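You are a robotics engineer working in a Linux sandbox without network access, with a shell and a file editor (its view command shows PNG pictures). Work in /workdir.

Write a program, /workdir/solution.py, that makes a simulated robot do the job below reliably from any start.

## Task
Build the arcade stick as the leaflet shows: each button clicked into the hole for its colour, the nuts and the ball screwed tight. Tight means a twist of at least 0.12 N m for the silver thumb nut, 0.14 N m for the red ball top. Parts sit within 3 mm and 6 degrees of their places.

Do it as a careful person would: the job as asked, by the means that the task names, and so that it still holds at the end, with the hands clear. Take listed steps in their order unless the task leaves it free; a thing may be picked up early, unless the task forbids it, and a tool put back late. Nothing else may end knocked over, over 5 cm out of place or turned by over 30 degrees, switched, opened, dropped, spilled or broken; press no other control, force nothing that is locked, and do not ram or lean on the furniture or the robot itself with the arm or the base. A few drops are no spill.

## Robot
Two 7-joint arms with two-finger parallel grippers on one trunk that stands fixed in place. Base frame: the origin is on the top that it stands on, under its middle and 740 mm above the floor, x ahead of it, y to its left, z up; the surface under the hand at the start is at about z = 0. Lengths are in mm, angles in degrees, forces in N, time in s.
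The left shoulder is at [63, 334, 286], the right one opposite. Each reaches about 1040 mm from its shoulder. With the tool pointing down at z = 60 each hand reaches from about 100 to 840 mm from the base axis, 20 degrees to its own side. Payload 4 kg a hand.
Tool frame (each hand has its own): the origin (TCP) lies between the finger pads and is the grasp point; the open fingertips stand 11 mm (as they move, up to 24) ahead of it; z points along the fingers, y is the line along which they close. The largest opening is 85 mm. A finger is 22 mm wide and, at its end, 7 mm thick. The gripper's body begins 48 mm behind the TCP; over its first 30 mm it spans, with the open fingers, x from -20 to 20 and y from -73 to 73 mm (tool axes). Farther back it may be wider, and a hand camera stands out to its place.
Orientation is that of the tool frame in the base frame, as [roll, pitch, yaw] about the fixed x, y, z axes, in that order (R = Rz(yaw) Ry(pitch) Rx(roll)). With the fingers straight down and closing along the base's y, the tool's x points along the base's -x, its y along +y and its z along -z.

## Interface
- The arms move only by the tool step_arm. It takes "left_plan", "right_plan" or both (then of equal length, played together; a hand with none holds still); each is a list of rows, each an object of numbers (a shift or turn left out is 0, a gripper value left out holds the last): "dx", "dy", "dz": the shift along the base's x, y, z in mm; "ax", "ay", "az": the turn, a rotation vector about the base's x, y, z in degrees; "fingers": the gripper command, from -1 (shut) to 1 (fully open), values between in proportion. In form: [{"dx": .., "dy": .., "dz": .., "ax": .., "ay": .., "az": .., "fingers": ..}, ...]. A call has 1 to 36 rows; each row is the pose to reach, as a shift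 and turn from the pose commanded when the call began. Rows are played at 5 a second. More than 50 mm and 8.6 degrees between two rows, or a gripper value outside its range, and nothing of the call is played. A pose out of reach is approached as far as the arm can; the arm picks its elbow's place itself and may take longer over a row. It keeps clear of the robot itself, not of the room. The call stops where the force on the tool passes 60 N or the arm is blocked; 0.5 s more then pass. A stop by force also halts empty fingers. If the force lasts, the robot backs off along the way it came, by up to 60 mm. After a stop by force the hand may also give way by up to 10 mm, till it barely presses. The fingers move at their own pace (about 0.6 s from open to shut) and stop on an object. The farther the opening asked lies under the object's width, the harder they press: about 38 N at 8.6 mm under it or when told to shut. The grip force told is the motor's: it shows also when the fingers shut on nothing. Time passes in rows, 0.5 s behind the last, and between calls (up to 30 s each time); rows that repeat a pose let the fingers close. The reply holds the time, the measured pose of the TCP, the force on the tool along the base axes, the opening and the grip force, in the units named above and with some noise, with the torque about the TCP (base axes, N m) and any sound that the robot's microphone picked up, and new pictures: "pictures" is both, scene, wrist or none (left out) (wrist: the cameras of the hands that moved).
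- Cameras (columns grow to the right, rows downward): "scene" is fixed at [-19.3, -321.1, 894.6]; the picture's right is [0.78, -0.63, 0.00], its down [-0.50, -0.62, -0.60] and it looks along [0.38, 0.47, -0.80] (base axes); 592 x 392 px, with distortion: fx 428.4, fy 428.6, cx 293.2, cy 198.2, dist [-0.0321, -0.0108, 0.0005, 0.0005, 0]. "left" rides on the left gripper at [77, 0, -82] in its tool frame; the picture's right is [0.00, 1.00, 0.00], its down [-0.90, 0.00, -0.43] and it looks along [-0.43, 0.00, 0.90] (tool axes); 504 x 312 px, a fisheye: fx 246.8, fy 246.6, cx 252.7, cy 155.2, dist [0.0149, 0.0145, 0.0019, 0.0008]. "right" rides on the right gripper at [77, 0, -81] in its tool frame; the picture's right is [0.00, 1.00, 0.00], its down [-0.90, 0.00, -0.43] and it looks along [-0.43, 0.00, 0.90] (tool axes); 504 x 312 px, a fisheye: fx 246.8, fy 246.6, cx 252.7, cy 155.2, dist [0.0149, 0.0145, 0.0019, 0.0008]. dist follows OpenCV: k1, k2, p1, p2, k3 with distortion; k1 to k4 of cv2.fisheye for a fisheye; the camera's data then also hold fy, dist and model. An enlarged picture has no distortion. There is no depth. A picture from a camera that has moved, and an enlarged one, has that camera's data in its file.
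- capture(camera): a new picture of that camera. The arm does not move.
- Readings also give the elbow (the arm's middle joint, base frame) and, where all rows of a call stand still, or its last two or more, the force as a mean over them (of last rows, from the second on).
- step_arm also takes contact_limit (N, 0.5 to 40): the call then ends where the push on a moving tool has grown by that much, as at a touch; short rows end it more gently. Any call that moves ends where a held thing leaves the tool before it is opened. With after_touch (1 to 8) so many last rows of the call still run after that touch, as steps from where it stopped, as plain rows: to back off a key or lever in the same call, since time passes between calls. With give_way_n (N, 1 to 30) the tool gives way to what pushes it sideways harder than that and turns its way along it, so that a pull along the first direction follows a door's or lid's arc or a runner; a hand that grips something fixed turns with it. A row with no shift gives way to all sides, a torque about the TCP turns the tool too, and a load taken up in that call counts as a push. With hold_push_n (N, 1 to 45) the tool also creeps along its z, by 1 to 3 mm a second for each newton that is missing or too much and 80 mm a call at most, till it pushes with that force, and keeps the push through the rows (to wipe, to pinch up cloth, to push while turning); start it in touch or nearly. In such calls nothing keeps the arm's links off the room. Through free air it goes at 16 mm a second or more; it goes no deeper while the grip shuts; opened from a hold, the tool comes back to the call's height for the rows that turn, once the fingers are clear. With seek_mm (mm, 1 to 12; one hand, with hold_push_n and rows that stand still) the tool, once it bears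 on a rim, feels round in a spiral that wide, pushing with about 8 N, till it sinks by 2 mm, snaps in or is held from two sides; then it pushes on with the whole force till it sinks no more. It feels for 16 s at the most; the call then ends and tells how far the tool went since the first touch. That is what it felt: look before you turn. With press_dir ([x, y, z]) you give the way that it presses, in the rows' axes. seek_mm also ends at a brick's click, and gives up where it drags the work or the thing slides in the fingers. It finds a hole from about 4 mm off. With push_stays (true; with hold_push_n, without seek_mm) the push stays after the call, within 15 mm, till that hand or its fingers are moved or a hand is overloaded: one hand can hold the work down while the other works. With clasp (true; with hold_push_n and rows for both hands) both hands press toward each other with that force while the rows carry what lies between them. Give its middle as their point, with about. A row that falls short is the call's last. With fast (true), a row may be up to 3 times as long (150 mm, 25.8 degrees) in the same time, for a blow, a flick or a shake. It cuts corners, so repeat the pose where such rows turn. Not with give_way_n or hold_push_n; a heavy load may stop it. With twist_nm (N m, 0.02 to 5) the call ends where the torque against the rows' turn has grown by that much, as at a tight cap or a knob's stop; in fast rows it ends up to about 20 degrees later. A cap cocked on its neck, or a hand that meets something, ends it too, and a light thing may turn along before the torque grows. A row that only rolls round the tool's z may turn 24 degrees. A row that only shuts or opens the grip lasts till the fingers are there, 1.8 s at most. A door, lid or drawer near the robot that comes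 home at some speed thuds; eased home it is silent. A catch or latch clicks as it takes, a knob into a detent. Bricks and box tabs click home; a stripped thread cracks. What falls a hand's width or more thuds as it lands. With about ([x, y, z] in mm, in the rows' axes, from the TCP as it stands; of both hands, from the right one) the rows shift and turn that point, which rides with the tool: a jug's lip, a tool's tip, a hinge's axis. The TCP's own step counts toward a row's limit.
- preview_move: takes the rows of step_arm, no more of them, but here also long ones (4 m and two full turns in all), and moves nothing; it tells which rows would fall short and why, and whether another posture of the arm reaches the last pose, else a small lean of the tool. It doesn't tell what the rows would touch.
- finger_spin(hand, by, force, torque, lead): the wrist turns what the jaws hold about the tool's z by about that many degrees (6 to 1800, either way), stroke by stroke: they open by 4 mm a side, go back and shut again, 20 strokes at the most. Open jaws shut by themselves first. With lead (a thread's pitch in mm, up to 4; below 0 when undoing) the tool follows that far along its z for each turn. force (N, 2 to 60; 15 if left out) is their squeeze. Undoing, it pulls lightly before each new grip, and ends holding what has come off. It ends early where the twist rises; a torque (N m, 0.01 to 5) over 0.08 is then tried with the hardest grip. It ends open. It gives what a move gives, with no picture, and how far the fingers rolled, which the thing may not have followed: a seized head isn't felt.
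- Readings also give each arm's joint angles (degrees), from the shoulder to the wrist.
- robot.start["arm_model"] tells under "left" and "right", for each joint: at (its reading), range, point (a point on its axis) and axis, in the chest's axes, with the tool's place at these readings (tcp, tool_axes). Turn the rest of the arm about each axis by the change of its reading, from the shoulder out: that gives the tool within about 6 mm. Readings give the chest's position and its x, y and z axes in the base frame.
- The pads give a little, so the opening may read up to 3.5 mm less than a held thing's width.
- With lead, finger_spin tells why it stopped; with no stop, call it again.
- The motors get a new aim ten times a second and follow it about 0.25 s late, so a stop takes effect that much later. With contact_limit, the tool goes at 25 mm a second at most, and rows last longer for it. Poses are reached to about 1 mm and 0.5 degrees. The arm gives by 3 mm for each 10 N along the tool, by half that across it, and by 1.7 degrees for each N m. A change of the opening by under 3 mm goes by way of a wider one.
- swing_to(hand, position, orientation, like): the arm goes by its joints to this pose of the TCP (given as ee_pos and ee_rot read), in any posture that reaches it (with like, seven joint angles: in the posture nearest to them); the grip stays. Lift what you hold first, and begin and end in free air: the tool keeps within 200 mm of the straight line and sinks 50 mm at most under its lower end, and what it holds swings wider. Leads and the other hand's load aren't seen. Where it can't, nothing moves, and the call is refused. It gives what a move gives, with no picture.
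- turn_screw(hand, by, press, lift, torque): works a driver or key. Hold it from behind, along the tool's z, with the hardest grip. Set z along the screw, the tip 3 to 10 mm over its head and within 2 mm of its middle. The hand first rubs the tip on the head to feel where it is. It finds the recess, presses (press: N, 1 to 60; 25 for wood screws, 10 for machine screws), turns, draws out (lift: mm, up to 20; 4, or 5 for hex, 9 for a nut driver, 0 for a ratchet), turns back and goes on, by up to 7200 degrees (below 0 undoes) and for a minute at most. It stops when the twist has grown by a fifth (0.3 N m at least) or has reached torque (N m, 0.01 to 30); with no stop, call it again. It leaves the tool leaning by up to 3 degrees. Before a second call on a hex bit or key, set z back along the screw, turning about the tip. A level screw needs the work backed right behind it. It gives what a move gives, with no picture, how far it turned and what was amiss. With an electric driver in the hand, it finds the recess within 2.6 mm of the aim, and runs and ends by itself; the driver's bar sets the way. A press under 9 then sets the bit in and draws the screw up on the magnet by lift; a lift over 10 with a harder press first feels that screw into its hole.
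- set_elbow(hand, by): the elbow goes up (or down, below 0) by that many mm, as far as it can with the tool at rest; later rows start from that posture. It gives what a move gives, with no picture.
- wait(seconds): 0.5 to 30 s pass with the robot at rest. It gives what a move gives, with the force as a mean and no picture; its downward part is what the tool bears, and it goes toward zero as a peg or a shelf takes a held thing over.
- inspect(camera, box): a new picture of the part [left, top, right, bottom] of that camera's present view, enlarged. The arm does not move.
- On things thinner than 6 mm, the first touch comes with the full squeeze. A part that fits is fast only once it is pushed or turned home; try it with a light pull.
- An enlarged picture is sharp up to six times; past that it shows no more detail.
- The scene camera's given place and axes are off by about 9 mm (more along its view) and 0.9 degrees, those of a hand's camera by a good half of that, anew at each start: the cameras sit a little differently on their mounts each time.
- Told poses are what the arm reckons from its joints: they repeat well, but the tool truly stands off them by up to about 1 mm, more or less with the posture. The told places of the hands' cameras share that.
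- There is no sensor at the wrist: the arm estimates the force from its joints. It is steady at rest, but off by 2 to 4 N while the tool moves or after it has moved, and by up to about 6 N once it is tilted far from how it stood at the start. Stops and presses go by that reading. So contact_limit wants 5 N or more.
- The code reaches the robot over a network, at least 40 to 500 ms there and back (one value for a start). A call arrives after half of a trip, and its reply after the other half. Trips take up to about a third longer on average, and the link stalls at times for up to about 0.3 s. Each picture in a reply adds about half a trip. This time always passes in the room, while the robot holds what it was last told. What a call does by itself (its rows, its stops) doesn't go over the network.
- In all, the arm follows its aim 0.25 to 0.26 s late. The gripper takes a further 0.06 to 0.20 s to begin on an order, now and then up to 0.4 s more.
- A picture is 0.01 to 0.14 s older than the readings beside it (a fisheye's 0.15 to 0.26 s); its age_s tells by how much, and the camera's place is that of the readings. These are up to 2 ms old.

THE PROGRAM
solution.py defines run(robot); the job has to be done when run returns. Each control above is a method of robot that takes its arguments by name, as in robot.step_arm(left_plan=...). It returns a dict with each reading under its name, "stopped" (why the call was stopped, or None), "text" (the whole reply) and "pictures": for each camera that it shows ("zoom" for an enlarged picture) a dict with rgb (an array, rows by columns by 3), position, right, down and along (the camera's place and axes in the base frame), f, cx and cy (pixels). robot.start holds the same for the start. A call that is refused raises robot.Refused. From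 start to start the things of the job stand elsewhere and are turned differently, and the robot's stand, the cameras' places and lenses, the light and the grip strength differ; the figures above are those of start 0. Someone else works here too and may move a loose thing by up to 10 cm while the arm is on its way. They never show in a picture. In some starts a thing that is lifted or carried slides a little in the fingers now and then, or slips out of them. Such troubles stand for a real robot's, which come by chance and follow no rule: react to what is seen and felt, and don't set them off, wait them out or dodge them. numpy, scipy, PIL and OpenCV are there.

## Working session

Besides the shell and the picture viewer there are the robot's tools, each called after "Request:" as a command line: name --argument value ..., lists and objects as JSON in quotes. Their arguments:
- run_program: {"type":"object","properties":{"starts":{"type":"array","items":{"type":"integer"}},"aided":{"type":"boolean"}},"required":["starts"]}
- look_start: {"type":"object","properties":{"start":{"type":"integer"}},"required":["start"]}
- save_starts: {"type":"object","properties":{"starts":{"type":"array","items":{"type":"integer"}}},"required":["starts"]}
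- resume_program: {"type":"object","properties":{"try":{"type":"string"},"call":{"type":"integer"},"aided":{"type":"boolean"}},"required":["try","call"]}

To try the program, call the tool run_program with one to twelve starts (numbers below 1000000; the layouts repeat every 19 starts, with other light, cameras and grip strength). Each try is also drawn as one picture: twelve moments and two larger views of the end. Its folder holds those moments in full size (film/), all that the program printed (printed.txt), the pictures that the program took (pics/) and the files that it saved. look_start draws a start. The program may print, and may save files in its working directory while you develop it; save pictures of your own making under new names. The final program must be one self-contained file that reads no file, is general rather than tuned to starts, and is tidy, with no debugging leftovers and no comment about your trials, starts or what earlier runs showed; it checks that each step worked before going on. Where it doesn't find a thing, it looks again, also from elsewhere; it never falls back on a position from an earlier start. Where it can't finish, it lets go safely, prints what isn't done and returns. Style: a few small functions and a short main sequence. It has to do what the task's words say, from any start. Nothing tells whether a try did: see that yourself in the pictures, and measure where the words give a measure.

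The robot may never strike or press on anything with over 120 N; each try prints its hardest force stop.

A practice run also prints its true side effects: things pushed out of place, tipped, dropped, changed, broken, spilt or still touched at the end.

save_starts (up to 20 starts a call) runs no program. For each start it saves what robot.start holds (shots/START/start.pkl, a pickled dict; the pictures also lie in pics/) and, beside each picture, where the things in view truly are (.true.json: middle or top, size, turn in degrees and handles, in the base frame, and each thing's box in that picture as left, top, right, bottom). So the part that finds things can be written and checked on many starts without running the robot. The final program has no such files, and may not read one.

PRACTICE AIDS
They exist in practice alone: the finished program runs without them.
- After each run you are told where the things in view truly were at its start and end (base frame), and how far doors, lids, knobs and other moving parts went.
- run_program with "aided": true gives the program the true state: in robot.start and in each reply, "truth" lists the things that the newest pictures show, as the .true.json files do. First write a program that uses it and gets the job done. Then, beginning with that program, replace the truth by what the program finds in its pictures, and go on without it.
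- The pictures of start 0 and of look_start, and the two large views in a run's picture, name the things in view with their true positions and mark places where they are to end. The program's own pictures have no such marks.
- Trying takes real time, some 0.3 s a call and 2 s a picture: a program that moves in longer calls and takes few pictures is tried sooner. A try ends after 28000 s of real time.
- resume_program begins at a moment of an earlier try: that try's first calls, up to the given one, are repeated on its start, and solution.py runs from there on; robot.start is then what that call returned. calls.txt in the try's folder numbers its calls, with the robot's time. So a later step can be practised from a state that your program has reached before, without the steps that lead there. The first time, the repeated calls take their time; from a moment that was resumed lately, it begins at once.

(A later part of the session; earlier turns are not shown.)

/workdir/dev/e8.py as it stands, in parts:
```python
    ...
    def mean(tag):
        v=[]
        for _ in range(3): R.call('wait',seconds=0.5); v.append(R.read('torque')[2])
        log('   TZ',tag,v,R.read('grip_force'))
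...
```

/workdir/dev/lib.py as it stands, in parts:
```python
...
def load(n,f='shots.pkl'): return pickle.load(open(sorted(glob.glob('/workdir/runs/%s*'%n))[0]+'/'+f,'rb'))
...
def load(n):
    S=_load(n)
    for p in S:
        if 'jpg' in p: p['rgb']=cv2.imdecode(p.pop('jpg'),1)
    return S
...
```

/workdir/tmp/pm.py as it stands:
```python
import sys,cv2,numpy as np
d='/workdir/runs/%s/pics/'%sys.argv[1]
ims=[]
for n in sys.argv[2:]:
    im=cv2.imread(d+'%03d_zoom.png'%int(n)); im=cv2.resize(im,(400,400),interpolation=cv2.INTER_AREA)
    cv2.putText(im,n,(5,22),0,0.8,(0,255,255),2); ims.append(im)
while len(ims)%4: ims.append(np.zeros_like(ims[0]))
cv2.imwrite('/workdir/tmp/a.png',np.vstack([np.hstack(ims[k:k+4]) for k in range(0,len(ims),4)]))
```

View /workdir/tmp/a.png

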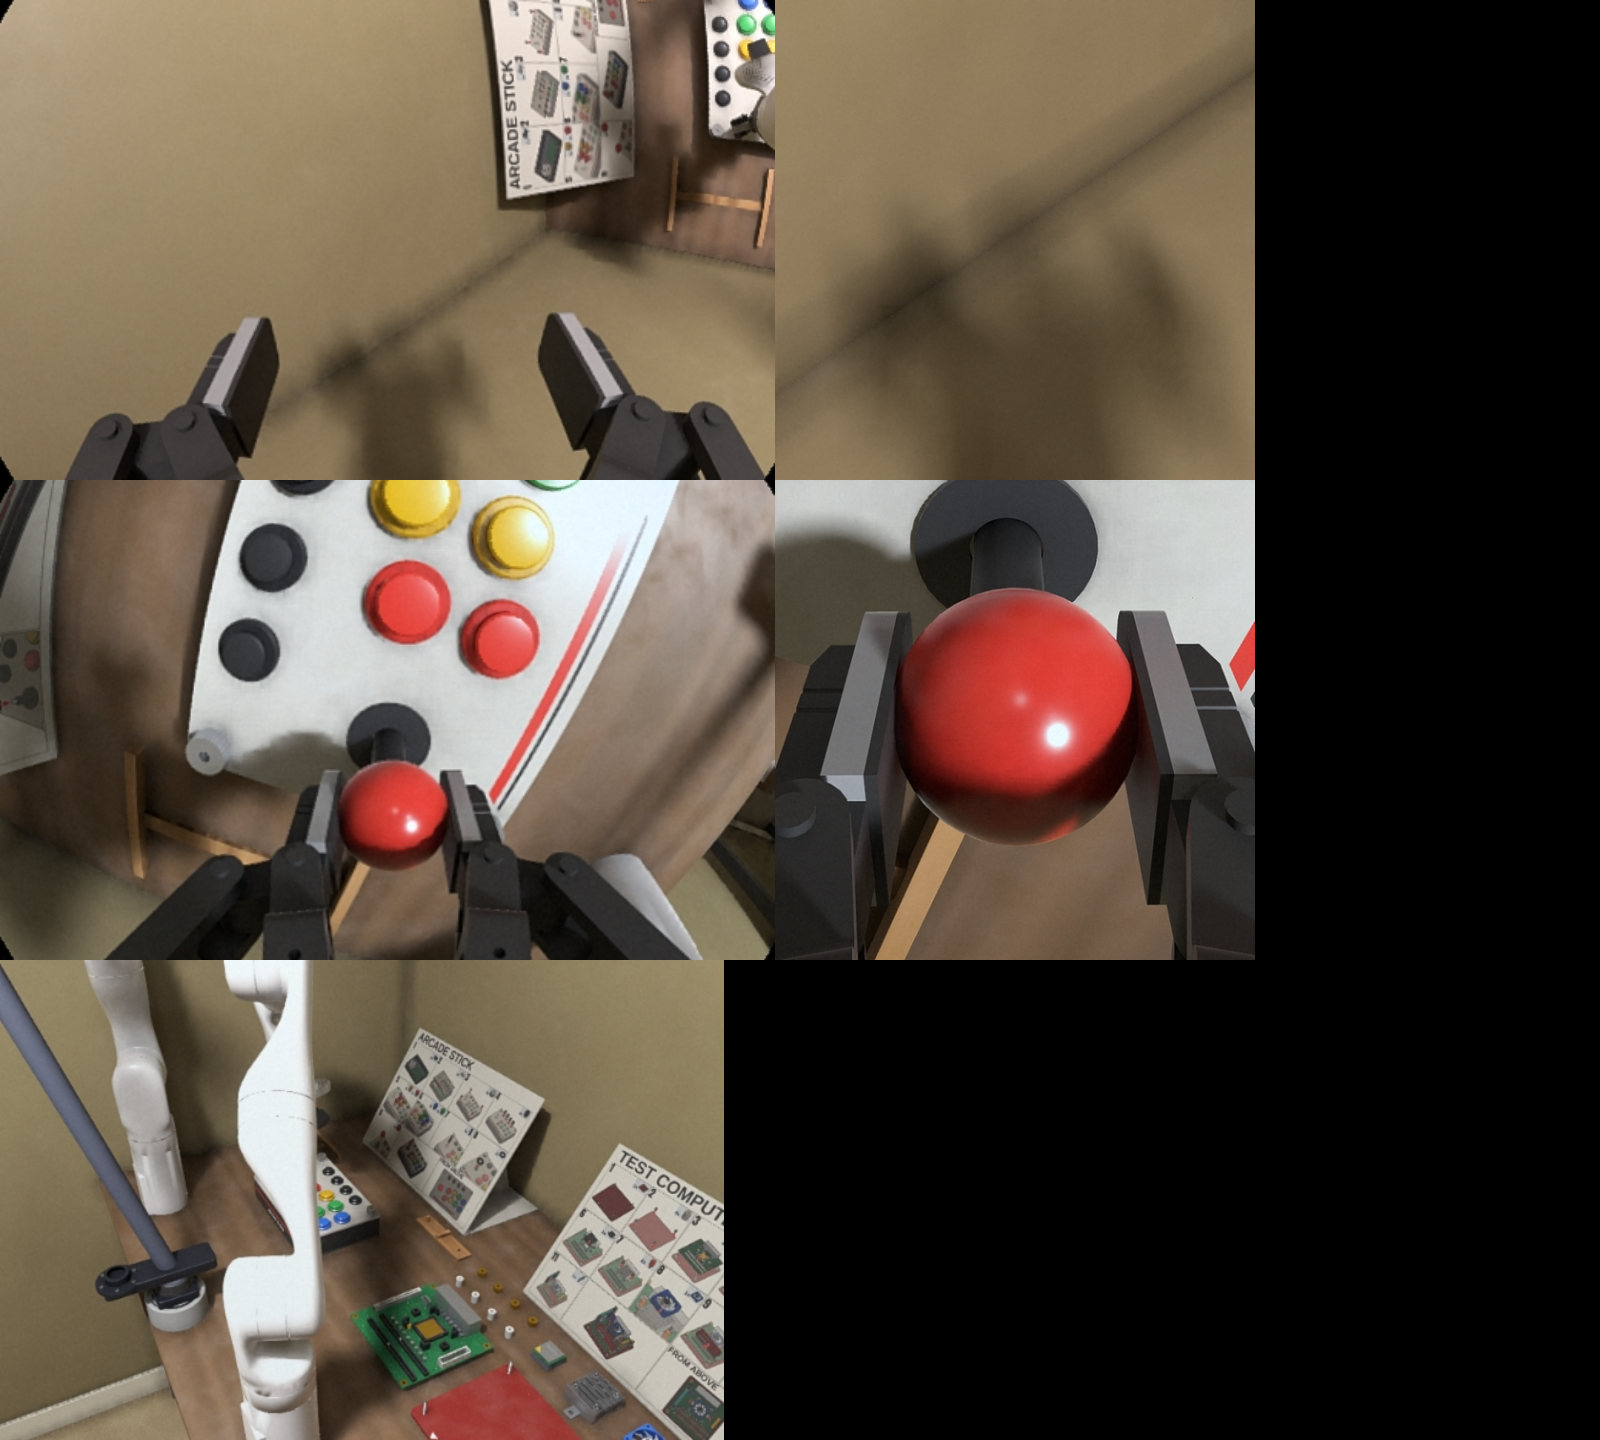

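```bash
cd /workdir; cat dev/debug.py; cat dev/lg.sh; cat tmp/low.py; n=$(grep -n "== PICK" runs/028_start113/log.txt | tail -1 | cut -d: -f1); sed -n "$n,+32p" runs/028_start113/log.txt | cut -c1-330
```

```text
# ---- development only
import pickle as _pk, time as _tm, traceback as _tb, sys as _sys
np.set_printoptions(suppress=True, linewidth=200, precision=2)
_SHOTS = []
_LOG = open('log.txt', 'w')
def log(*a): print(*a, file=_LOG, flush=True)
def xy(p): return np.round(np.r_[p[:3, 3], turn_of(p)], 2)
_SKIP = ('call', 'play', '<listcomp>', '<genexpr>', '<lambda>', 'enlarge', 'run', '_run', '<module>', '_run_code', '_run_module_as_main', 'f', 'w', 'look', 'move', 'persist', 'build')
def _chain(n=3):
    fr = _sys._getframe(1); chain = []
    while fr and len(chain) < n:
        if fr.f_code.co_name not in _SKIP and fr.f_code.co_name[0] != '_' and fr.f_code.co_filename == _chain.__code__.co_filename: chain.append(fr.f_code.co_name)
        fr = fr.f_back
    return '<'.join(chain)
class _Spy:
    def __init__(s, robot):
        if 'left' not in robot.start.get('pictures', {}) or 'right' not in robot.start['pictures']:
            robot.start['pictures'] = {h: robot.capture(camera=h)['pictures'][h] for h in SIDE}
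        s.r = robot; s.start = robot.start; s.Refused = robot.Refused; s.n = 0; s.hands = {}; s.truth = None; s.lasth = 'left'
    def __getattr__(s, name):
        def f(**kw):
            try: r = getattr(s.r, name)(**kw)
            except s.Refused as e: s.n += 1; log('#%d REFUSED' % s.n, _chain(), kw, e); raise
            s.n += 1; tag = _chain()
            if r.get('truth'): s.truth = r['truth']
            if name == 'inspect':
                p = dict(r['pictures']['zoom']); p['tag'] = tag; p['hand'] = kw['camera']; p['call'] = s.n
                h = s.hands[kw['camera']]
                p['mount'] = h.camera.mount.copy(); p['white'] = h.camera.white; p['tool'] = h.pose; p['opening'] = h.opening; p['truth'] = r.get('truth')
                p['jpg'] = cv2.imencode('.png', p.pop('rgb'))[1]
                _SHOTS.append(p); log('#%d shot %d' % (s.n, len(_SHOTS) - 1), tag)
            elif name == 'preview_move':
                if 'every row is in reach' not in r['text']: log('#%d PREVIEW' % s.n, r['text'][:400].replace('\n', ' | '))
            elif 'time' in r:
                h = kw.get('hand') or ('left' if 'left_plan' in kw else 'right' if 'right_plan' in kw else s.lasth); s.lasth = h
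                std = ('time', 'stopped', 'text', 'pictures', 'truth', 'chest position', 'chest axes')
                extra = {k: v for k, v in r.items() if k not in std and not k.startswith(('left_', 'right_', 'stopped in')) and 'joints allow' not in k and not k.startswith('hardest press')}
                j = r[h + '_joint angles']
                log('#%d' % s.n, tag, h[0], 't', r['time'], r[h + '_ee_pos'], r[h + '_ee_rot'], 'F', r[h + '_force'], 'w', r[h + '_gripper_width'], r[h + '_grip_force'], 'e', np.round(r[h + '_elbow']).astype(int).tolist(), 'j3', round(j[2]), 'j7', round(j[6]), ('STOP ' + r['stopped'][:130]) if r['stopped'] else '', extra or '')
            return r
        return f
_hand_init = Hand.__init__
def _hi(self, robot, name, readings):
    _hand_init(self, robot, name, readings); robot.hands[name] = self
Hand.__init__ = _hi
_view_init = View.__init__
def _vi(self, picture, camera, blanks):
    _view_init(self, picture, camera, blanks); _SHOTS[-1]['blanks'] = blanks
View.__init__ = _vi
def _wrap(name, show):
    g = globals()[name]
    def w(*a, **k):
        r = g(*a, **k); t = show(r, *a, **k)
        if t: log('   ', name, _chain(2), t)
        return r
    globals()[name] = w
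_wrap('align', lambda r, views, shape, pose, free, *a, **k: _chain(1) not in ('fit_mount', 'pinpoint', 'find_lie') and '%s q%.2f d%s' % (xy(r[0]), r[1], xy(np.linalg.inv(pose) @ r[0])[list(free)]))
_wrap('search_near', lambda r, *a, **k: _chain(1) not in ('fit_mount', 'pinpoint', 'find_lie') and '%s s%.2f' % (xy(r[0])[[0, 1, 2, 5]], r[1]))
_wrap('search_plate', lambda r, *a, **k: r[1] > 0.6 and '%s s%.2f' % (xy(r[0])[[0, 1, 2, 5]], r[1]))
_wrap('fit_mount', lambda r, views, *a: '%s q%.2f mount %s' % (xy(r[0]), r[1], xy(views[0].camera.mount)))
_wrap('lies_on', lambda r, p, c: '%s %s' % (r, xy(np.linalg.inv(c) @ p)))
_wrap('lower', lambda r, hand, goal, kind: '%s %s off %s' % (kind.name, r, hand.point - goal[:3, 3]))
_wrap('colour_of', lambda r, views, kind, p, pale: len(views) == 1 and _chain(1) == 'pinpoint' and r != kind.colour and 'COLOUR %s' % r)
_ts = Bench.take_stock
def _take_stock(self, views, panel):
    _ts(self, views, panel); log('    STOCK', len(self.loose), ' '.join('%s(%d,%d,%d)' % (p.kind.name[:3], *p.point) for p in self.loose)); np.save('relief.npy', self.relief.astype(np.int16))
Bench.take_stock = _take_stock
_sb = Setback.__init__
def _si(self, *a): _sb(self, *a); log("!! SETBACK", _chain(), *a)
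Setback.__init__ = _si
_pick = pick
def pick(bench, hand, part, bound, attempt):
    log('== PICK', part.kind.name, part.point, hand.name, attempt); return _pick(bench, hand, part, bound, attempt)
_wrap('pinpoint', lambda r, views, kind, *a: '%s %s s%.2f' % (kind.name, r[0], r[1]))
_wrap('find_lie', lambda r, views, kind, p: len(views) == 2 and '%s s%.2f tilt %d at %s hd %d' % (kind.name, r[0], r[1], apply(r[2], kind.height / 2 * UP), heading_of(r[2])))
_st = Bench.strays
def _strays(self, views, kind):
    r = _st(self, views, kind); log('    STRAYS', kind.name, [np.round(p[:2]).tolist() for p in r[:4]]); return r
Bench.strays = _strays
_wrap('pick_fallen', lambda r, *a: 'lean %d foot %s' % (r.grasp.lean, r.grasp.foot))
_wrap('choose_grip', lambda r, *a: r.lean and 'LEAN')
_wrap('click', lambda r, bench, hand, part: 'z %.1f' % (hand.point[2] - bench.case[2, 3] - 10 - tip_reach(0)))
_CK = {}
_persist = persist
def persist(bench, step, *a, **k):
    if bench.relief is not None:
        n = bench.hands[0].robot.n
        _CK[n] = dict(cams=[(h.camera.mount, h.camera.white, h.parked) for h in bench.hands], case=bench.case, done=list(bench.done), relief=cv2.imencode('.png', bench.relief.astype(np.uint16))[1].tobytes(),
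                      loose=[(p.kind.name, p.point) for p in bench.loose], fitted=[(p.kind.name, p.point) for p in bench.fitted])
        log('== STEP', n, step.__name__, a and isinstance(a[0], Part) and (a[0].kind.name, a[0].point[:2]))
    return _persist(bench, step, *a, **k)
_build = build
def build(bench):
    global _BENCH
    _BENCH = bench; _build(bench)
_run = run
def run(robot):
    t0 = _tm.time()
    try: _run(_Spy(robot))
    except Exception:
        log(_tb.format_exc()); print(_tb.format_exc()[-600:])
    _pk.dump(_SHOTS, open('shots.pkl', 'wb')); _pk.dump(_CK, open('ck.pkl', 'wb')); log('real', _tm.time() - t0, 'cpu', _tm.process_time())
#!/bin/bash
# usage: lg.sh run from to [grep pattern]   (call numbers)
f=$(ls -d /workdir/runs/$1* | head -1)/log.txt
awk -v a=$2 -v b=$3 '/^#[0-9]+/{n=substr($1,2)+0} n>=a&&n<=b' $f | sed -E "s/, /,/g; s/; the commanded pose[^{]*//; s/<fit_one//; s/<mount_panel//; s/<pick<pick/<pick/; s/ +/ /g; s/ e \[[^]]*\] j3 [-0-9]+//; s/STOP stopped( in row [0-9]+)? \([a-z ]+\):/STOP/; s/the force on the tool changed by as much as was asked/touch/; s/ 0\. 0\. / /g" | grep -E "${4:-.}" | cut -c1-${W:-200}
import re,sys,glob
for r in sys.argv[1:]:
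    L=open(glob.glob('/workdir/runs/%s*'%r)[0]+'/log.txt').read().split('\n'); out=[]; n=0; h=''
    for l in L:
        m=re.match(r'#\d+ descend<lower\S* ([lr])',l)
        if m: n=0; h=m[1]
        if re.match(r'#\d+ press<lower',l): n+=1
        m=re.match(r'\s+lower \S+ (.*?) (True|False) off \[(.*?)\]',l)
        if m:
            o=[float(x) for x in m[3].split()]
            if n or m[2]=='False' or m[1][:3] in('thu','bal'): out.append('%s%s%s%s'%(h,m[1][:3],'' if m[2]=='True' else '!', '%d(%.0f,%.0f,%.0f)'%(n,*o) if n else ':%.0f'%o[2]))
    print(r[-2:],' '.join(out))
== PICK ball top [464. -37.   6.] right 0
#932 swing<travel<view_from r t 2503.8 [420.3, -40.6, 170.4] [179.8, 0.3, -160.3] F [0.2, 1.0, 1.9] w 85.0 0.1 e [221, -211, 656] j3 -1 j7 161  
#933 swing<travel<view_from r t 2509.8 [463.8, -61.8, 172.2] [-179.9, -0.1, 93.7] F [0.1, 0.8, 0.9] w 85.0 0.0 e [245, -217, 646] j3 -1 j7 60  
#934 shot 144 view_from<views_round<close_views
#935 swing<travel<view_from r t 2511.9 [420.2, -100.3, 170.1] [-179.9, -0.1, 92.6] F [-0.3, 0.3, 2.1] w 85.0 0.0 e [213, -243, 668] j3 -1 j7 60  
#936 swing<travel<view_from r t 2518.8 [464.3, -61.6, 172.2] [-179.9, 0.2, -26.2] F [-0.8, -1.0, 1.1] w 85.0 0.1 e [243, -213, 646] j3 1 j7 -59  
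#937 shot 145 view_from<views_round<close_views
    pinpoint find_level<pick ball top [463.54 -36.21   6.  ] s1.04
#938 swing<travel<approach r t 2521.1 [359.5, -39.5, 170.3] [-179.9, -0.2, -15.4] F [0.4, -1.2, 1.7] w 85.0 0.0 e [184, -218, 672] j3 0 j7 -60  
#939 swing<travel<approach r t 2532.6 [463.5, -36.6, 169.8] [179.8, -0.1, -173.9] F [0.2, 0.2, 1.6] w 85.0 0.0 e [251, -205, 639] j3 -2 j7 150  
#941 descend<pick<pick r t 2537.0 [463.6, -36.2, 81.4] [-179.8, 0.2, -174.0] F [1.0, 0.5, 2.4] w 49.3 0.0 e [287, -181, 608] j3 -2 j7 148  
#942 shot 146 confirm<pick<pick
    pinpoint identify<confirm red button [458.98 -36.7    0.  ] s0.64
    pinpoint identify<confirm ball top [462.26 -35.99   6.  ] s1.07
#943 descend<pick<pick r t 2538.6 [462.4, -35.4, 68.1] [-179.8, 0.2, -174.0] F [-1.3, 0.4, 1.6] w 49.3 0.0 e [292, -177, 602] j3 -3 j7 148  
#944 descend<pick<pick r t 2541.0 [462.0, -35.9, 34.1] [-179.8, 0.2, -174.0] F [-0.5, 0.8, 2.3] w 49.3 0.0 e [305, -164, 585] j3 -2 j7 148  
#945 grip<seize<pick r t 2542.3 [462.0, -35.8, 34.5] [179.9, -0.1, -174.0] F [-1.0, 0.6, 3.7] w 34.3 44.8 e [307, -166, 584] j3 -2 j7 148  
#946 rise<pick<pick r t 2543.5 [461.8, -35.7, 49.1] [179.9, -0.1, -174.0] F [-0.7, -0.5, 3.2] w 34.3 44.3 e [301, -171, 592] j3 -2 j7 148  
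#947 rise<pick<pick r t 2545.1 [461.6, -36.3, 170.5] [179.9, -0.1, -174.0] F [-0.3, 0.8, 2.4] w 34.3 44.4 e [251, -207, 640] j3 -3 j7 149  
#948 swing<travel<approach r t 2546.8 [419.4, 20.6, 169.8] [180.0, 0.0, -165.9] F [2.4, -1.5, 2.3] w 34.3 44.4 e [236, -180, 637] j3 -4 j7 148  
#949 swing<travel<approach r t 2549.3 [262.3, 272.6, 169.1] [180.0, -0.2, -153.7] F [0.6, 0.0, 2.5] w 34.3 44.8 e [175, -21, 547] j3 -2 j7 134  
#951 shot 147 check_load<insert<fit
    search_near check_load<insert [263.25 274.18 140.99  26.3 ] s0.64
#952 shot 148 check_panel<insert<fit
    align check_panel<insert [270.29 193.08  52.    -0.    -0.   -90.02] q0.91 d[-0.04 -0.26 -0.04]
#953 descend<lower<insert r t 2552.2 [262.4, 273.5, 131.0] [179.8, 0.1, -153.7] F [-0.5, -1.6, 2.8] w 34.3 45.0 e [178, -15, 538] j3 -2 j7 134  
#954 lower<insert<fit r t 2554.2 [262.2, 273.2, 122.2] [179.8, 0.0, -153.7] F [-1.8, 0.1, 3.3] w 34.3 44.8 e [180, -13, 535] j3 -3 j7 134 STOP stopped in row 6 (right hand): the force on the tool changed by as much as was asked; the commanded pose now lies on the row's lin 
#955 press<lower<insert r t 2555.4 [262.1, 273.2, 121.9] [179.8, 0.1, -153.7] F [-2.6, -2.7, 8.0] w 34.3 44.4 e [180, -13, 535] j3 -3 j7 134  
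#956 press<lower<insert r t 2562.1 [261.2, 272.3, 118.3] [-179.9, 0.8, -153.5] F [1.1, 0.8, 2.9] w 34.3 44.7 e [178, -13, 537] j3 -3 j7 133 STOP stopped in row 3 (right hand): it sank and bears again, or is held from two sides; the commanded pose is now the measured one {'the right tool went since the first touch': [-0.7, -0.8, 
    lower insert<fit ball top True off [-0.99 -0.72  0.2 ]
#957 grip<release<insert r t 2563.2 [261.1, 272.2, 118.2] [-179.9, 0.8, -153.5] F [0.3, 1.3, 3.4] w 41.3 0.1 e [178, -13, 537] j3 -3 j7 133  
#958 rise<fit r t 2564.4 [261.0, 272.8, 133.6] [180.0, 0.8, -153.5] F [1.0, 0.0, 3.2] w 41.6 0.1 e [177, -17, 542] j3 -3 j7 133  
#959 rise<fit r t 2565.5 [261.2, 272.4, 170.2] [180.0, 0.8, -153.5] F [0.5, -0.5, -0.2] w 41.6 0.0 e [175, -24, 551] j3 -4 j7 133  
```

```bash
cd /workdir; for d in runs/031_start*; do [ $d = runs/031_start201 ] && continue; python3 - $d <<'E'
import sys,re
L=[l.split() for l in open(sys.argv[1]+'/calls.txt') if l[0].isdigit()]
# last 4 preview moves
idx=[i for i,l in enumerate(L) if l[3]=='preview_move']
i=idx[-2]
print(sys.argv[1][-3:], ' '.join('%s:%.1f'%(L[k][3][:4],float(L[k][1])-float(L[k-1][1])) for k in range(i+1,i+12)), 'spins', sum(l[3]=='finger_spin' for l in L[i:]))
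E
done
```

```text
200 insp:0.3 insp:0.6 step:2.7 step:2.0 step:1.9 step:1.5 step:1.2 step:1.7 insp:0.4 insp:0.6 swin:1.4 spins 37
202 insp:0.1 insp:0.2 step:2.2 step:2.0 step:1.1 step:1.2 step:1.0 step:1.3 insp:0.1 insp:0.1 swin:1.0 spins 37
203 insp:0.0 insp:0.1 step:2.4 step:2.1 step:1.5 step:1.1 step:1.0 step:1.3 insp:0.1 insp:0.1 swin:0.9 spins 37
204 insp:0.3 insp:0.4 step:2.6 step:1.9 step:1.8 step:1.5 step:1.1 step:1.4 insp:0.3 insp:0.4 swin:1.2 spins 37
205 insp:0.3 insp:0.4 step:2.5 step:2.0 step:1.2 step:1.4 step:1.3 step:1.3 insp:0.3 insp:0.5 swin:1.2 spins 37
206 insp:0.1 insp:0.2 step:2.3 step:1.8 step:1.0 step:1.2 step:1.0 step:1.2 insp:0.1 insp:0.1 swin:1.0 spins 37
207 insp:0.3 insp:0.5 step:2.5 step:2.1 step:1.2 step:1.5 step:1.3 step:1.5 insp:0.4 insp:0.4 swin:2.9 spins 37
208 insp:0.3 insp:0.5 step:2.8 step:2.0 step:1.7 step:1.3 step:1.3 step:1.4 insp:0.2 insp:0.5 swin:1.4 spins 37
209 insp:0.2 insp:0.4 step:2.4 step:1.9 step:1.6 step:1.3 step:1.1 step:1.2 insp:0.2 insp:0.3 swin:1.2 spins 37
210 insp:0.0 insp:0.1 step:2.2 step:1.7 step:1.6 step:1.1 step:1.0 step:1.1 insp:0.1 insp:0.1 swin:0.8 spins 37
211 insp:0.3 insp:0.4 step:2.7 step:2.0 step:1.2 step:1.4 step:1.1 step:1.3 insp:0.3 insp:0.4 swin:1.2 spins 37
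```

```bash
cd /workdir; for d in runs/026_start* runs/028_start*; do echo -n "${d: -3} "; awk '/== PICK ball/{f=1} f' $d/log.txt | grep -E "^#[0-9]+ (lower|press<lower|grip<release<insert)|lower insert" | head -5 | sed -E 's/^#[0-9]+ ([a-z]+)\S* ([lr]) t [0-9.]+ \[[-0-9.]+, [-0-9.]+, ([0-9.]+)\] \[[^]]*\] F \[[-0-9.]+, [-0-9.]+, ([-0-9.]+)\] w ([0-9.]+) ([0-9.]+) .*j7 [-0-9]+ (STOP)?.*/\1 z\3 F\4 g\6 \7|/; s/ +lower insert<fit ball top//' | tr '\n' ' '; echo; done; awk '/== STEP [0-9]+ tighten \(.ball/{f=1} f' runs/028_start113/log.txt | grep -E "stroke" | grep -v "^#[0-9]* move" | awk 'NR%6==1' | cut -c1-200 | head -20
```

```text
101 lower z118.5 F0.3 g30.0 STOP|  True off [-0.29  1.1  -0.  ] grip z118.3 F0.5 g0.2 | 
102 lower z118.8 F4.5 g43.3 STOP|  True off [-0.09  0.24  0.6 ] grip z118.8 F3.8 g0.0 | 
103 lower z121.7 F3.1 g29.1 STOP| press z121.7 F8.7 g29.0 | press z117.6 F2.7 g29.3 STOP|  True off [-1.15 -1.91  0.1 ] grip z117.3 F1.3 g0.1 | 
104 lower z122.3 F0.9 g26.5 STOP| press z122.1 F11.0 g26.7 | press z117.8 F0.9 g26.9 STOP|  True off [-0.59  1.74 -0.5 ] grip z117.7 F0.5 g0.0 | 
105 lower z119.0 F6.5 g42.3 |  True off [0.45 0.12 1.4 ] grip z118.9 F2.1 g0.1 | 
106 lower z118.7 F1.6 g33.7 |  True off [0.36 0.18 0.6 ] grip z116.4 F-0.7 g0.2 | 
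107 lower z118.4 F2.5 g37.1 |  True off [-0.47  0.7   0.1 ] grip z117.4 F0.2 g0.0 | 
108 lower z118.7 F3.8 g35.5 |  True off [0.2  0.58 0.4 ] grip z116.8 F-0.4 g0.1 | 
109 
110 lower z118.5 F0.1 g31.9 |  True off [-0.29  0.07  0.1 ] grip z116.4 F-2.9 g0.1 | 
111 lower z118.8 F4.2 g36.6 |  True off [-0.31  0.17  0.6 ] grip z118.7 F0.5 g0.0 | 
112 lower z119.3 F3.9 g21.0 STOP|  True off [0.13 0.31 0.19] grip z119.2 F3.6 g0.1 | 
109 
113 lower z122.2 F3.3 g44.8 STOP| press z121.9 F8.0 g44.4 | press z118.3 F2.9 g44.7 STOP|  True off [-0.99 -0.72  0.2 ] grip z118.2 F3.4 g0.1 | 
114 lower z118.4 F4.9 g25.7 |  True off [0.59 0.35 0.1 ] grip z116.5 F1.2 g0.1 | 
115 lower z122.1 F-0.5 g32.8 STOP| press z118.3 F7.4 g32.6 |  True off [-0.43  1.58  0.11] grip z118.2 F-1.1 g0.1 | 
116 lower z122.3 F1.9 g30.1 STOP| press z122.2 F10.3 g30.0 | press z117.4 F1.2 g29.6 STOP|  True off [ 0.96 -1.97 -0.6 ] grip z117.3 F0.0 g0.0 | 
117 lower z118.2 F2.0 g41.9 |  True off [-0.88  1.26 -0.1 ] grip z116.7 F-0.9 g0.0 | 
118 lower z118.5 F6.0 g35.6 |  True off [-0.43  0.32  0.4 ] grip z118.3 F1.9 g0.0 | 
119 lower z118.5 F4.3 g21.0 |  True off [-0.21  0.17  1.  ] grip z116.1 F0.0 g0.2 | 
121 lower z118.6 F2.9 g42.3 STOP|  True off [0.37 0.03 0.4 ] grip z118.5 F0.8 g0.1 | 
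124 lower z118.8 F5.1 g33.7 |  True off [ 0.29 -0.5   0.6 ] grip z118.5 F1.1 g0.1 | 
128 lower z118.1 F0.4 g31.3 |  True off [-1.01  0.42 -0.1 ] grip z116.0 F-2.1 g0.0 | 
131 
#968 stroke<screw_down<tighten r t 2573.8 [262.9, 272.9, 114.1] [-180.0, -0.1, -123.6] F [0.3, 1.4, 1.3] w 45.1 0.0 e [197, -15, 529] j3 -10 j7 161  
#974 stroke<screw_down<tighten r t 2600.1 [262.2, 273.2, 113.6] [179.8, 0.1, -123.6] F [-1.0, -2.4, 2.2] w 50.4 0.1 e [252, -30, 510] j3 -34 j7 150  
#980 stroke<screw_down<tighten r t 2626.2 [262.3, 272.9, 114.3] [179.8, -0.3, -123.4] F [-1.1, -0.9, 3.5] w 50.4 0.1 e [259, -30, 504] j3 -37 j7 149  
#986 stroke<screw_down<tighten r t 2652.4 [262.0, 272.6, 113.7] [180.0, 0.0, -123.6] F [1.6, 0.2, 2.3] w 50.4 0.0 e [261, -31, 504] j3 -38 j7 148  
#992 stroke<screw_down<tighten r t 2678.5 [262.5, 272.9, 113.8] [-179.7, 0.0, -123.7] F [-0.8, 1.0, 2.6] w 50.4 0.1 e [261, -30, 503] j3 -38 j7 148  
#998 stroke<screw_down<tighten r t 2704.5 [262.7, 273.1, 113.7] [179.9, -0.2, -123.5] F [0.1, 0.4, 2.4] w 50.4 0.0 e [263, -31, 501] j3 -39 j7 148  
#1004 stroke<screw_down<tighten r t 2730.7 [262.1, 273.0, 113.3] [-179.6, 0.0, -123.3] F [-0.2, 0.0, 0.0] w 50.4 0.0 e [262, -30, 501] j3 -39 j7 147  
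#1010 stroke<screw_down<tighten r t 2756.8 [262.3, 273.0, 114.0] [180.0, 0.0, -123.8] F [0.0, 1.8, 2.7] w 50.4 0.0 e [264, -31, 501] j3 -39 j7 147  
#1016 stroke<screw_down<tighten r t 2782.9 [261.7, 273.1, 113.7] [179.9, 0.2, -123.6] F [-1.2, 0.0, 3.0] w 50.4 0.1 e [264, -32, 502] j3 -39 j7 147  
#1022 stroke<screw_down<tighten r t 2809.1 [262.6, 273.1, 113.6] [-179.9, 0.2, -123.5] F [-1.1, 1.0, 1.1] w 50.4 0.1 e [264, -32, 502] j3 -39 j7 147  
#1028 stroke<screw_down<tighten r t 2835.2 [262.0, 273.5, 113.3] [179.9, 0.0, -123.5] F [0.9, -0.2, 2.7] w 50.4 0.0 e [265, -32, 501] j3 -40 j7 147  
#1034 stroke<screw_down<tighten r t 2861.7 [263.0, 273.3, 113.8] [-179.9, 0.0, -123.6] F [-1.1, 2.0, 2.8] w 50.4 0.0 e [265, -32, 501] j3 -40 j7 147  
#1040 stroke<screw_down<tighten r t 2894.6 [263.0, 272.9, 113.6] [180.0, -0.1, -123.5] F [0.4, 1.5, 1.5] w 50.0 0.1 e [265, -31, 500] j3 -40 j7 147  
```

```bash
cd /workdir; cat > solution.py <<'E'
import cv2, numpy as np
def show(r, tag):
    print(tag, r["right_ee_pos"], r["right_ee_rot"], r["right_force"], r["right_gripper_width"], r["stopped"], [l for l in r["text"].split("\n") if "sound" in l or "heard" in l])
def run(robot):
    robot.inspect(camera="right", box=[190, 130, 320, 260])
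    show(robot.step_arm(right_plan=[{"fingers": 2*41/85-1}]), "release")
    robot.inspect(camera="right", box=[190, 130, 320, 260])
    show(robot.step_arm(right_plan=[{"dz": 5},{"dz": 10},{"dz": 15}]), "rise")
    robot.inspect(camera="right", box=[190, 130, 320, 260])
    show(robot.step_arm(right_plan=[{"dz": 20},{"dz": 38}]), "rise")
    robot.inspect(camera="right", box=[190, 100, 320, 230])
E
```

```text
(no output)
```

Request:
resume_program --try "031_start201" --call 893

```text
start 201: the program ran to its end; ended at 2311 s after 7 calls; force stops 0; side effects: none; picture: runs/033_start201/film.png
truly, at the start (base frame, mm): arcade stick case middle [322.0, 144.0, 47.0], turned -90.0 degrees; button panel middle [377.0, 384.0, 16.0], turned 0.0 degrees; lever sleeve middle [444.0, -138.0, 21.0], turned -90.0 degrees; dust disc middle [512.0, -46.0, 15.0], turned -90.0 degrees; silver thumb nut middle [463.0, 259.0, 7.0], turned 20.0 degrees; silver thumb nut middle [508.0, 186.0, 7.0], turned 19.0 degrees; silver thumb nut middle [584.0, -147.0, 7.0], turned 170.0 degrees; silver thumb nut middle [500.0, 139.0, 7.0], turned 111.0 degrees; red arcade button middle [405.0, -90.0, 17.0], turned 40.0 degrees; red arcade button middle [180.0, 203.0, 17.0], turned -76.0 degrees; yellow arcade button middle [105.0, 32.0, 17.0], turned 62.0 degrees; yellow arcade button middle [639.0, -116.0, 17.0], turned 122.0 degrees; green arcade button middle [394.0, -32.0, 17.0], turned -86.0 degrees; green arcade button middle [210.0, -113.0, 17.0], turned -156.0 degrees; blue arcade button middle [318.0, -56.0, 17.0], turned 98.0 degrees; blue arcade button middle [149.0, -72.0, 17.0], turned 105.0 degrees
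truly, at the end (base frame, mm): arcade stick case middle [321.0, 141.0, 47.0], turned -90.0 degrees; button panel middle [322.0, 141.0, 50.0], turned -90.0 degrees; lever sleeve middle [313.0, 222.0, 61.0], turned 9.0 degrees; dust disc middle [313.0, 222.0, 53.0], turned -40.0 degrees; silver thumb nut middle [392.0, 253.0, 58.0], turned -3.0 degrees; silver thumb nut middle [250.0, 252.0, 58.0], turned 148.0 degrees; silver thumb nut middle [393.0, 31.0, 58.0], turned -131.0 degrees; silver thumb nut middle [251.0, 30.0, 58.0], turned -22.0 degrees; red arcade button middle [287.0, 161.0, 45.0], turned 71.0 degrees; red arcade button middle [328.0, 161.0, 45.0], turned -92.0 degrees; yellow arcade button middle [299.0, 121.0, 45.0], turned 43.0 degrees; yellow arcade button middle [340.0, 121.0, 45.0], turned 161.0 degrees; green arcade button middle [340.0, 81.0, 45.0], turned 63.0 degrees; green arcade button middle [299.0, 81.0, 45.0], turned 165.0 degrees; blue arcade button middle [335.0, 41.0, 45.0], turned 134.0 degrees; blue arcade button middle [294.0, 41.0, 45.0], turned 107.0 degrees
release [312.5, 219.6, 116.7] [-180.0, 0.0, -69.4] [-0.4, 1.3, 0.1] 40.9 None []
rise [312.7, 219.6, 131.3] [-180.0, 0.0, -69.4] [-0.1, -0.6, -3.0] 40.9 None []
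rise [312.5, 219.4, 170.6] [-179.9, 0.0, -69.4] [-2.1, 1.0, -0.4] 40.9 None []
```

```bash
cd /workdir; cp tmp/final_031.py solution.py; ls runs/033_start201/pics; python3 tmp/pm.py 033_start201 $(ls runs/033_start201/pics | grep zoom.png | cut -d_ -f1)
```

```text
960_zoom.json
960_zoom.png
962_zoom.json
962_zoom.png
964_zoom.json
964_zoom.png
966_zoom.json
966_zoom.png
```

View /workdir/tmp/a.png

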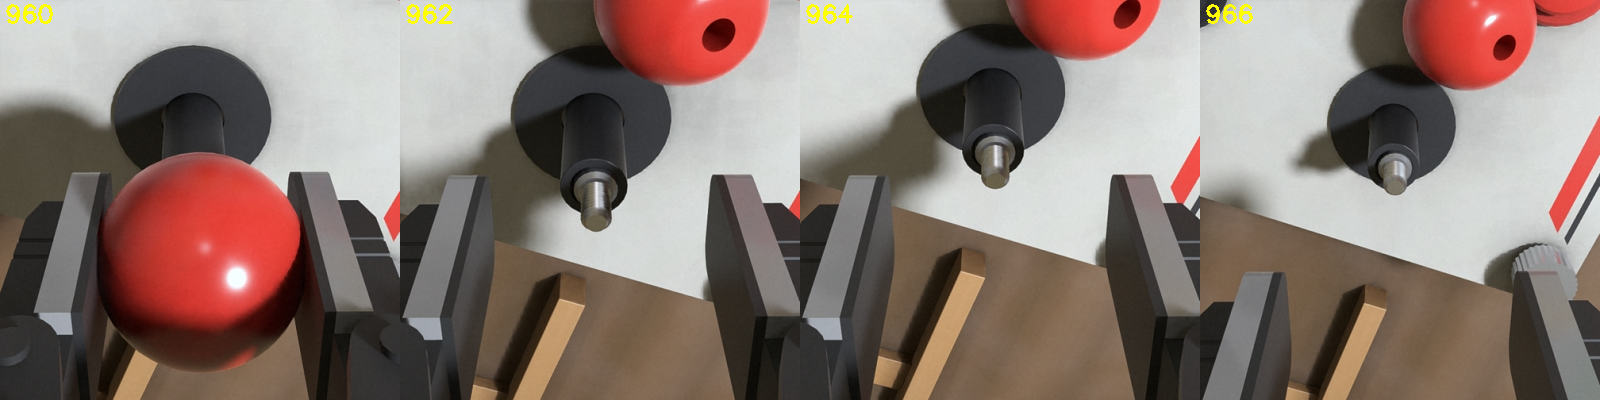

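```bash
cd /workdir; cat runs/033_start201/pics/960_zoom.json; echo; cat > tmp/ballpos.py <<'E'
import sys,json,cv2,numpy as np,glob
from scipy.optimize import least_squares
np.set_printoptions(suppress=True,precision=2)
def cam(f):
    j=json.load(open(f.replace('.png','.json'))); j=j.get('camera',j) if isinstance(j.get('camera'),dict) else j
    R=np.c_[j['right'],j['down'],j['along']]; return np.array(j['position']),R,j.get('f',j.get('fx')),np.array([j['cx'],j['cy']])
def ball(f):
    im=cv2.imread(f).astype(float); p,R,fo,c=cam(f)
    m=((im[...,2]>1.6*im[...,1]+8)&(im[...,2]>1.6*im[...,0]+8)).astype(np.uint8)
    cs,_=cv2.findContours(m,cv2.RETR_EXTERNAL,cv2.CHAIN_APPROX_NONE); k=max(cs,key=cv2.contourArea)[:,0].astype(float)
    k=k[k[:,1]<k[:,1].mean()+0.3*k[:,1].std()]
    d=np.c_[(k-c)/fo,np.ones(len(k))]; d/=np.linalg.norm(d,axis=1)[:,None]
    x0=d.mean(0)*120
    r=least_squares(lambda x:np.linalg.norm(np.cross(d,x),axis=1)-17.5,x0,loss='cauchy',f_scale=0.2)
    return r.x,p+R@r.x
if __name__=='__main__':
    for f in sys.argv[1:]: print(f[-32:],*ball(f))
E
python3 tmp/ballpos.py runs/033_start201/pics/960_zoom.png runs/031_start201/pics/955_zoom.png  runs/031_start201/pics/946_zoom.png runs/031_start201/pics/942_zoom.png runs/031_start201/pics/939_zoom.png; for s in 200 202 203 204 205 206 207 208 209 210; do python3 tmp/ballpos.py runs/031_start$s/pics/$(ls runs/031_start$s/pics | grep zoom.png | sort -n | tail -7 | head -1); done; python3 - <<'E'
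import cv2,numpy as np
a=[cv2.imread('/workdir/runs/033_start201/pics/%d_zoom.png'%n) for n in (960,962)]
print(a[0].shape)
cv2.imwrite('/workdir/tmp/a.png',np.hstack([a[0],cv2.addWeighted(a[0],.5,a[1],.5,0)]))
E
```

```text
{"position": [339.2, 147.3, 198.7], "right": [-0.9355, -0.3536, 0.0015], "down": [-0.3187, 0.8448, 0.4298], "along": [-0.1532, 0.4017, -0.9029], "f": 880.6, "cx": 242.6, "cy": 94.4, "age_s": 0.198}
s/033_start201/pics/960_zoom.png [  1.81  30.92 115.86] [309.9  219.33 107.38]
s/031_start201/pics/955_zoom.png [  1.46  30.33 111.5 ] [309.8  218.4  164.05]
s/031_start201/pics/946_zoom.png [  0.06 -17.51   0.43] [515.06  -5.7  149.18]
s/031_start201/pics/942_zoom.png [-0.02 17.31  2.62] [512.54 -36.33 258.8 ]
s/031_start201/pics/939_zoom.png [-0.11 17.41  1.78] [ 559.71 -156.72  260.35]
s/031_start200/pics/992_zoom.png [  4.68  32.03 121.53] [213.4  310.94 155.8 ]
s/031_start202/pics/959_zoom.png [  8.62  29.85 113.35] [309.77 225.13 162.19]
/031_start203/pics/1030_zoom.png [ 0.56 27.11 99.11] [265.37 263.54 173.98]
s/031_start204/pics/995_zoom.png [  0.76  35.56 113.66] [258.39 171.78 164.75]
s/031_start205/pics/992_zoom.png [ -3.51  24.92 121.43] [316.99 324.21 152.74]
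s/031_start206/pics/997_zoom.png [  5.42  33.31 128.52] [304.93 227.27 149.73]
s/031_start207/pics/975_zoom.png [  3.49  26.8  121.32] [258.42 172.32 154.26]
/031_start208/pics/1001_zoom.png [ -3.1   28.97 106.19] [268.02 272.2  168.73]
s/031_start209/pics/976_zoom.png [ -2.73  38.19 115.71] [263.46 232.5  163.57]
s/031_start210/pics/967_zoom.png [  1.99  29.01 121.17] [311.61 175.25 154.64]
(504, 504, 3)
```

View /workdir/tmp/a.png

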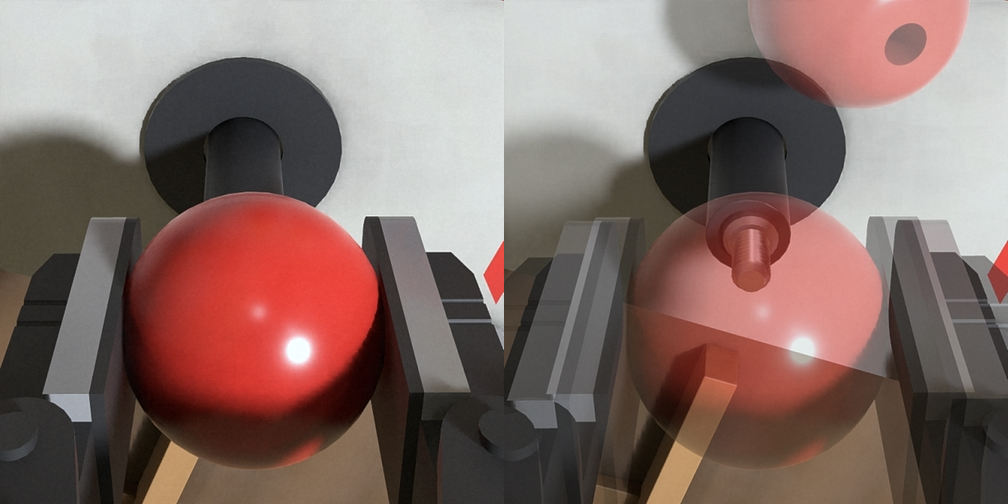

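```bash
cd /workdir; cat > solution.py <<'E'
import cv2, numpy as np
from scipy.spatial.transform import Rotation
def show(r, tag, h="right"):
    print(tag, r[h+"_ee_pos"], r[h+"_ee_rot"], r[h+"_force"], r[h+"_gripper_width"], r[h+"_joint angles"], r["stopped"])
def run(robot):
    show(robot.step_arm(right_plan=[{"dz": 3},{"dz": 6},{"dz": 10},{"dz": 20},{"dz": 50},{"dz": 90},{"dz": 130}]), "rise")
    show(robot.swing_to(hand="right", position=[420, 0, 420], orientation=[180, 0, -90]), "r")
    s, c = np.sin(np.radians(20)), np.cos(np.radians(20))
    R = np.c_[[0, -s, -c], [1, 0, 0], [0, -c, s]]
    show(robot.swing_to(hand="left", position=[420, 130, 360], orientation=Rotation.from_matrix(R).as_euler("xyz", degrees=True).tolist()), "l", "left")
    robot.capture(camera="left")
    robot.inspect(camera="left", box=[212, 115, 292, 195])
    for k in range(4):
        show(robot.step_arm(right_plan=[{"az": 15 * i} for i in range(1, 5)]), "turn")
        robot.inspect(camera="left", box=[212, 115, 292, 195])
E
```

```text
(no output)
```

Request:
resume_program --try "031_start201" --call 893

```text
start 201: the program crashed; ended at 2312 s after 3 calls; force stops 0; side effects: stick ball is still touched; picture: runs/034_start201/film.png
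truly, at the start (base frame, mm): arcade stick case middle [322.0, 144.0, 47.0], turned -90.0 degrees; button panel middle [377.0, 384.0, 16.0], turned 0.0 degrees; lever sleeve middle [444.0, -138.0, 21.0], turned -90.0 degrees; dust disc middle [512.0, -46.0, 15.0], turned -90.0 degrees; silver thumb nut middle [463.0, 259.0, 7.0], turned 20.0 degrees; silver thumb nut middle [508.0, 186.0, 7.0], turned 19.0 degrees; silver thumb nut middle [584.0, -147.0, 7.0], turned 170.0 degrees; silver thumb nut middle [500.0, 139.0, 7.0], turned 111.0 degrees; red arcade button middle [405.0, -90.0, 17.0], turned 40.0 degrees; red arcade button middle [180.0, 203.0, 17.0], turned -76.0 degrees; yellow arcade button middle [105.0, 32.0, 17.0], turned 62.0 degrees; yellow arcade button middle [639.0, -116.0, 17.0], turned 122.0 degrees; green arcade button middle [394.0, -32.0, 17.0], turned -86.0 degrees; green arcade button middle [210.0, -113.0, 17.0], turned -156.0 degrees; blue arcade button middle [318.0, -56.0, 17.0], turned 98.0 degrees; blue arcade button middle [149.0, -72.0, 17.0], turned 105.0 degrees
truly, at the end (base frame, mm): arcade stick case middle [321.0, 141.0, 47.0], turned -90.0 degrees; button panel middle [322.0, 141.0, 50.0], turned -90.0 degrees; dust disc middle [313.0, 222.0, 53.0], turned -40.0 degrees; silver thumb nut middle [392.0, 253.0, 58.0], turned -3.0 degrees; silver thumb nut middle [250.0, 252.0, 58.0], turned 148.0 degrees; silver thumb nut middle [393.0, 31.0, 58.0], turned -131.0 degrees; silver thumb nut middle [251.0, 30.0, 58.0], turned -22.0 degrees; red arcade button middle [287.0, 161.0, 45.0], turned 71.0 degrees; red arcade button middle [328.0, 161.0, 45.0], turned -92.0 degrees; yellow arcade button middle [299.0, 121.0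, 45.0], turned 43.0 degrees; yellow arcade button middle [340.0, 121.0, 45.0], turned 161.0 degrees; green arcade button middle [340.0, 81.0, 45.0], turned 63.0 degrees; green arcade button middle [299.0, 81.0, 45.0], turned 165.0 degrees; blue arcade button middle [335.0, 41.0, 45.0], turned 134.0 degrees; blue arcade button middle [294.0, 41.0, 45.0], turned 107.0 degrees; black arcade button middle [384.0, 201.0, 45.0], turned 72.0 degrees
rise [311.9, 220.0, 247.6] [-180.0, -0.1, -69.4] [-2.1, 0.0, -0.1] 34.3 [66.1, 44.0, 2.1, 51.8, -1.4, 84.4, -133.9] None
r [420.5, 0.9, 419.7] [179.9, 0.0, -90.2] [-2.2, 0.9, -0.9] 34.3 [46.7, 25.4, 8.6, 53.0, -3.8, 101.8, -129.9] None
Traceback (most recent call last):
  File "solution.py", line 10, in run
    show(robot.swing_to(hand="left", position=[420, 130, 360], orientation=Rotation.from_matrix(R).as_euler("xyz", degrees=True).tolist()), "l", "left")
         ~~~~~~~~~~~~~~^^^^^^^^^^^^^^^^^^^^^^^^^^^^^^^^^^^^^^^^^^^^^^^^^^^^^^^^^^^^^^^^^^^^^^^^^^^^^^^^^^^^^^^^^^^^^^^^^^^^^^^^^^^^^^^^^^^
Refused: it found no way there; nothing moved
```

```bash
cd /workdir; cp tmp/final_031.py solution.py; ls runs/034_start201/pics; python3 tmp/pm.py 034_start201 $(ls runs/034_start201/pics | grep zoom.png | cut -d_ -f1)
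```

```text
ls: cannot access 'runs/034_start201/pics': No such file or directory
ls: cannot access 'runs/034_start201/pics': No such file or directory
Traceback (most recent call last):
  File "/workdir/tmp/pm.py", line 8, in <module>
    cv2.imwrite('/workdir/tmp/a.png',np.vstack([np.hstack(ims[k:k+4]) for k in range(0,len(ims),4)]))
                                     ~~~~~~~~~^^^^^^^^^^^^^^^^^^^^^^^^^^^^^^^^^^^^^^^^^^^^^^^^^^^^^^
ValueError: need at least one array to concatenate
```

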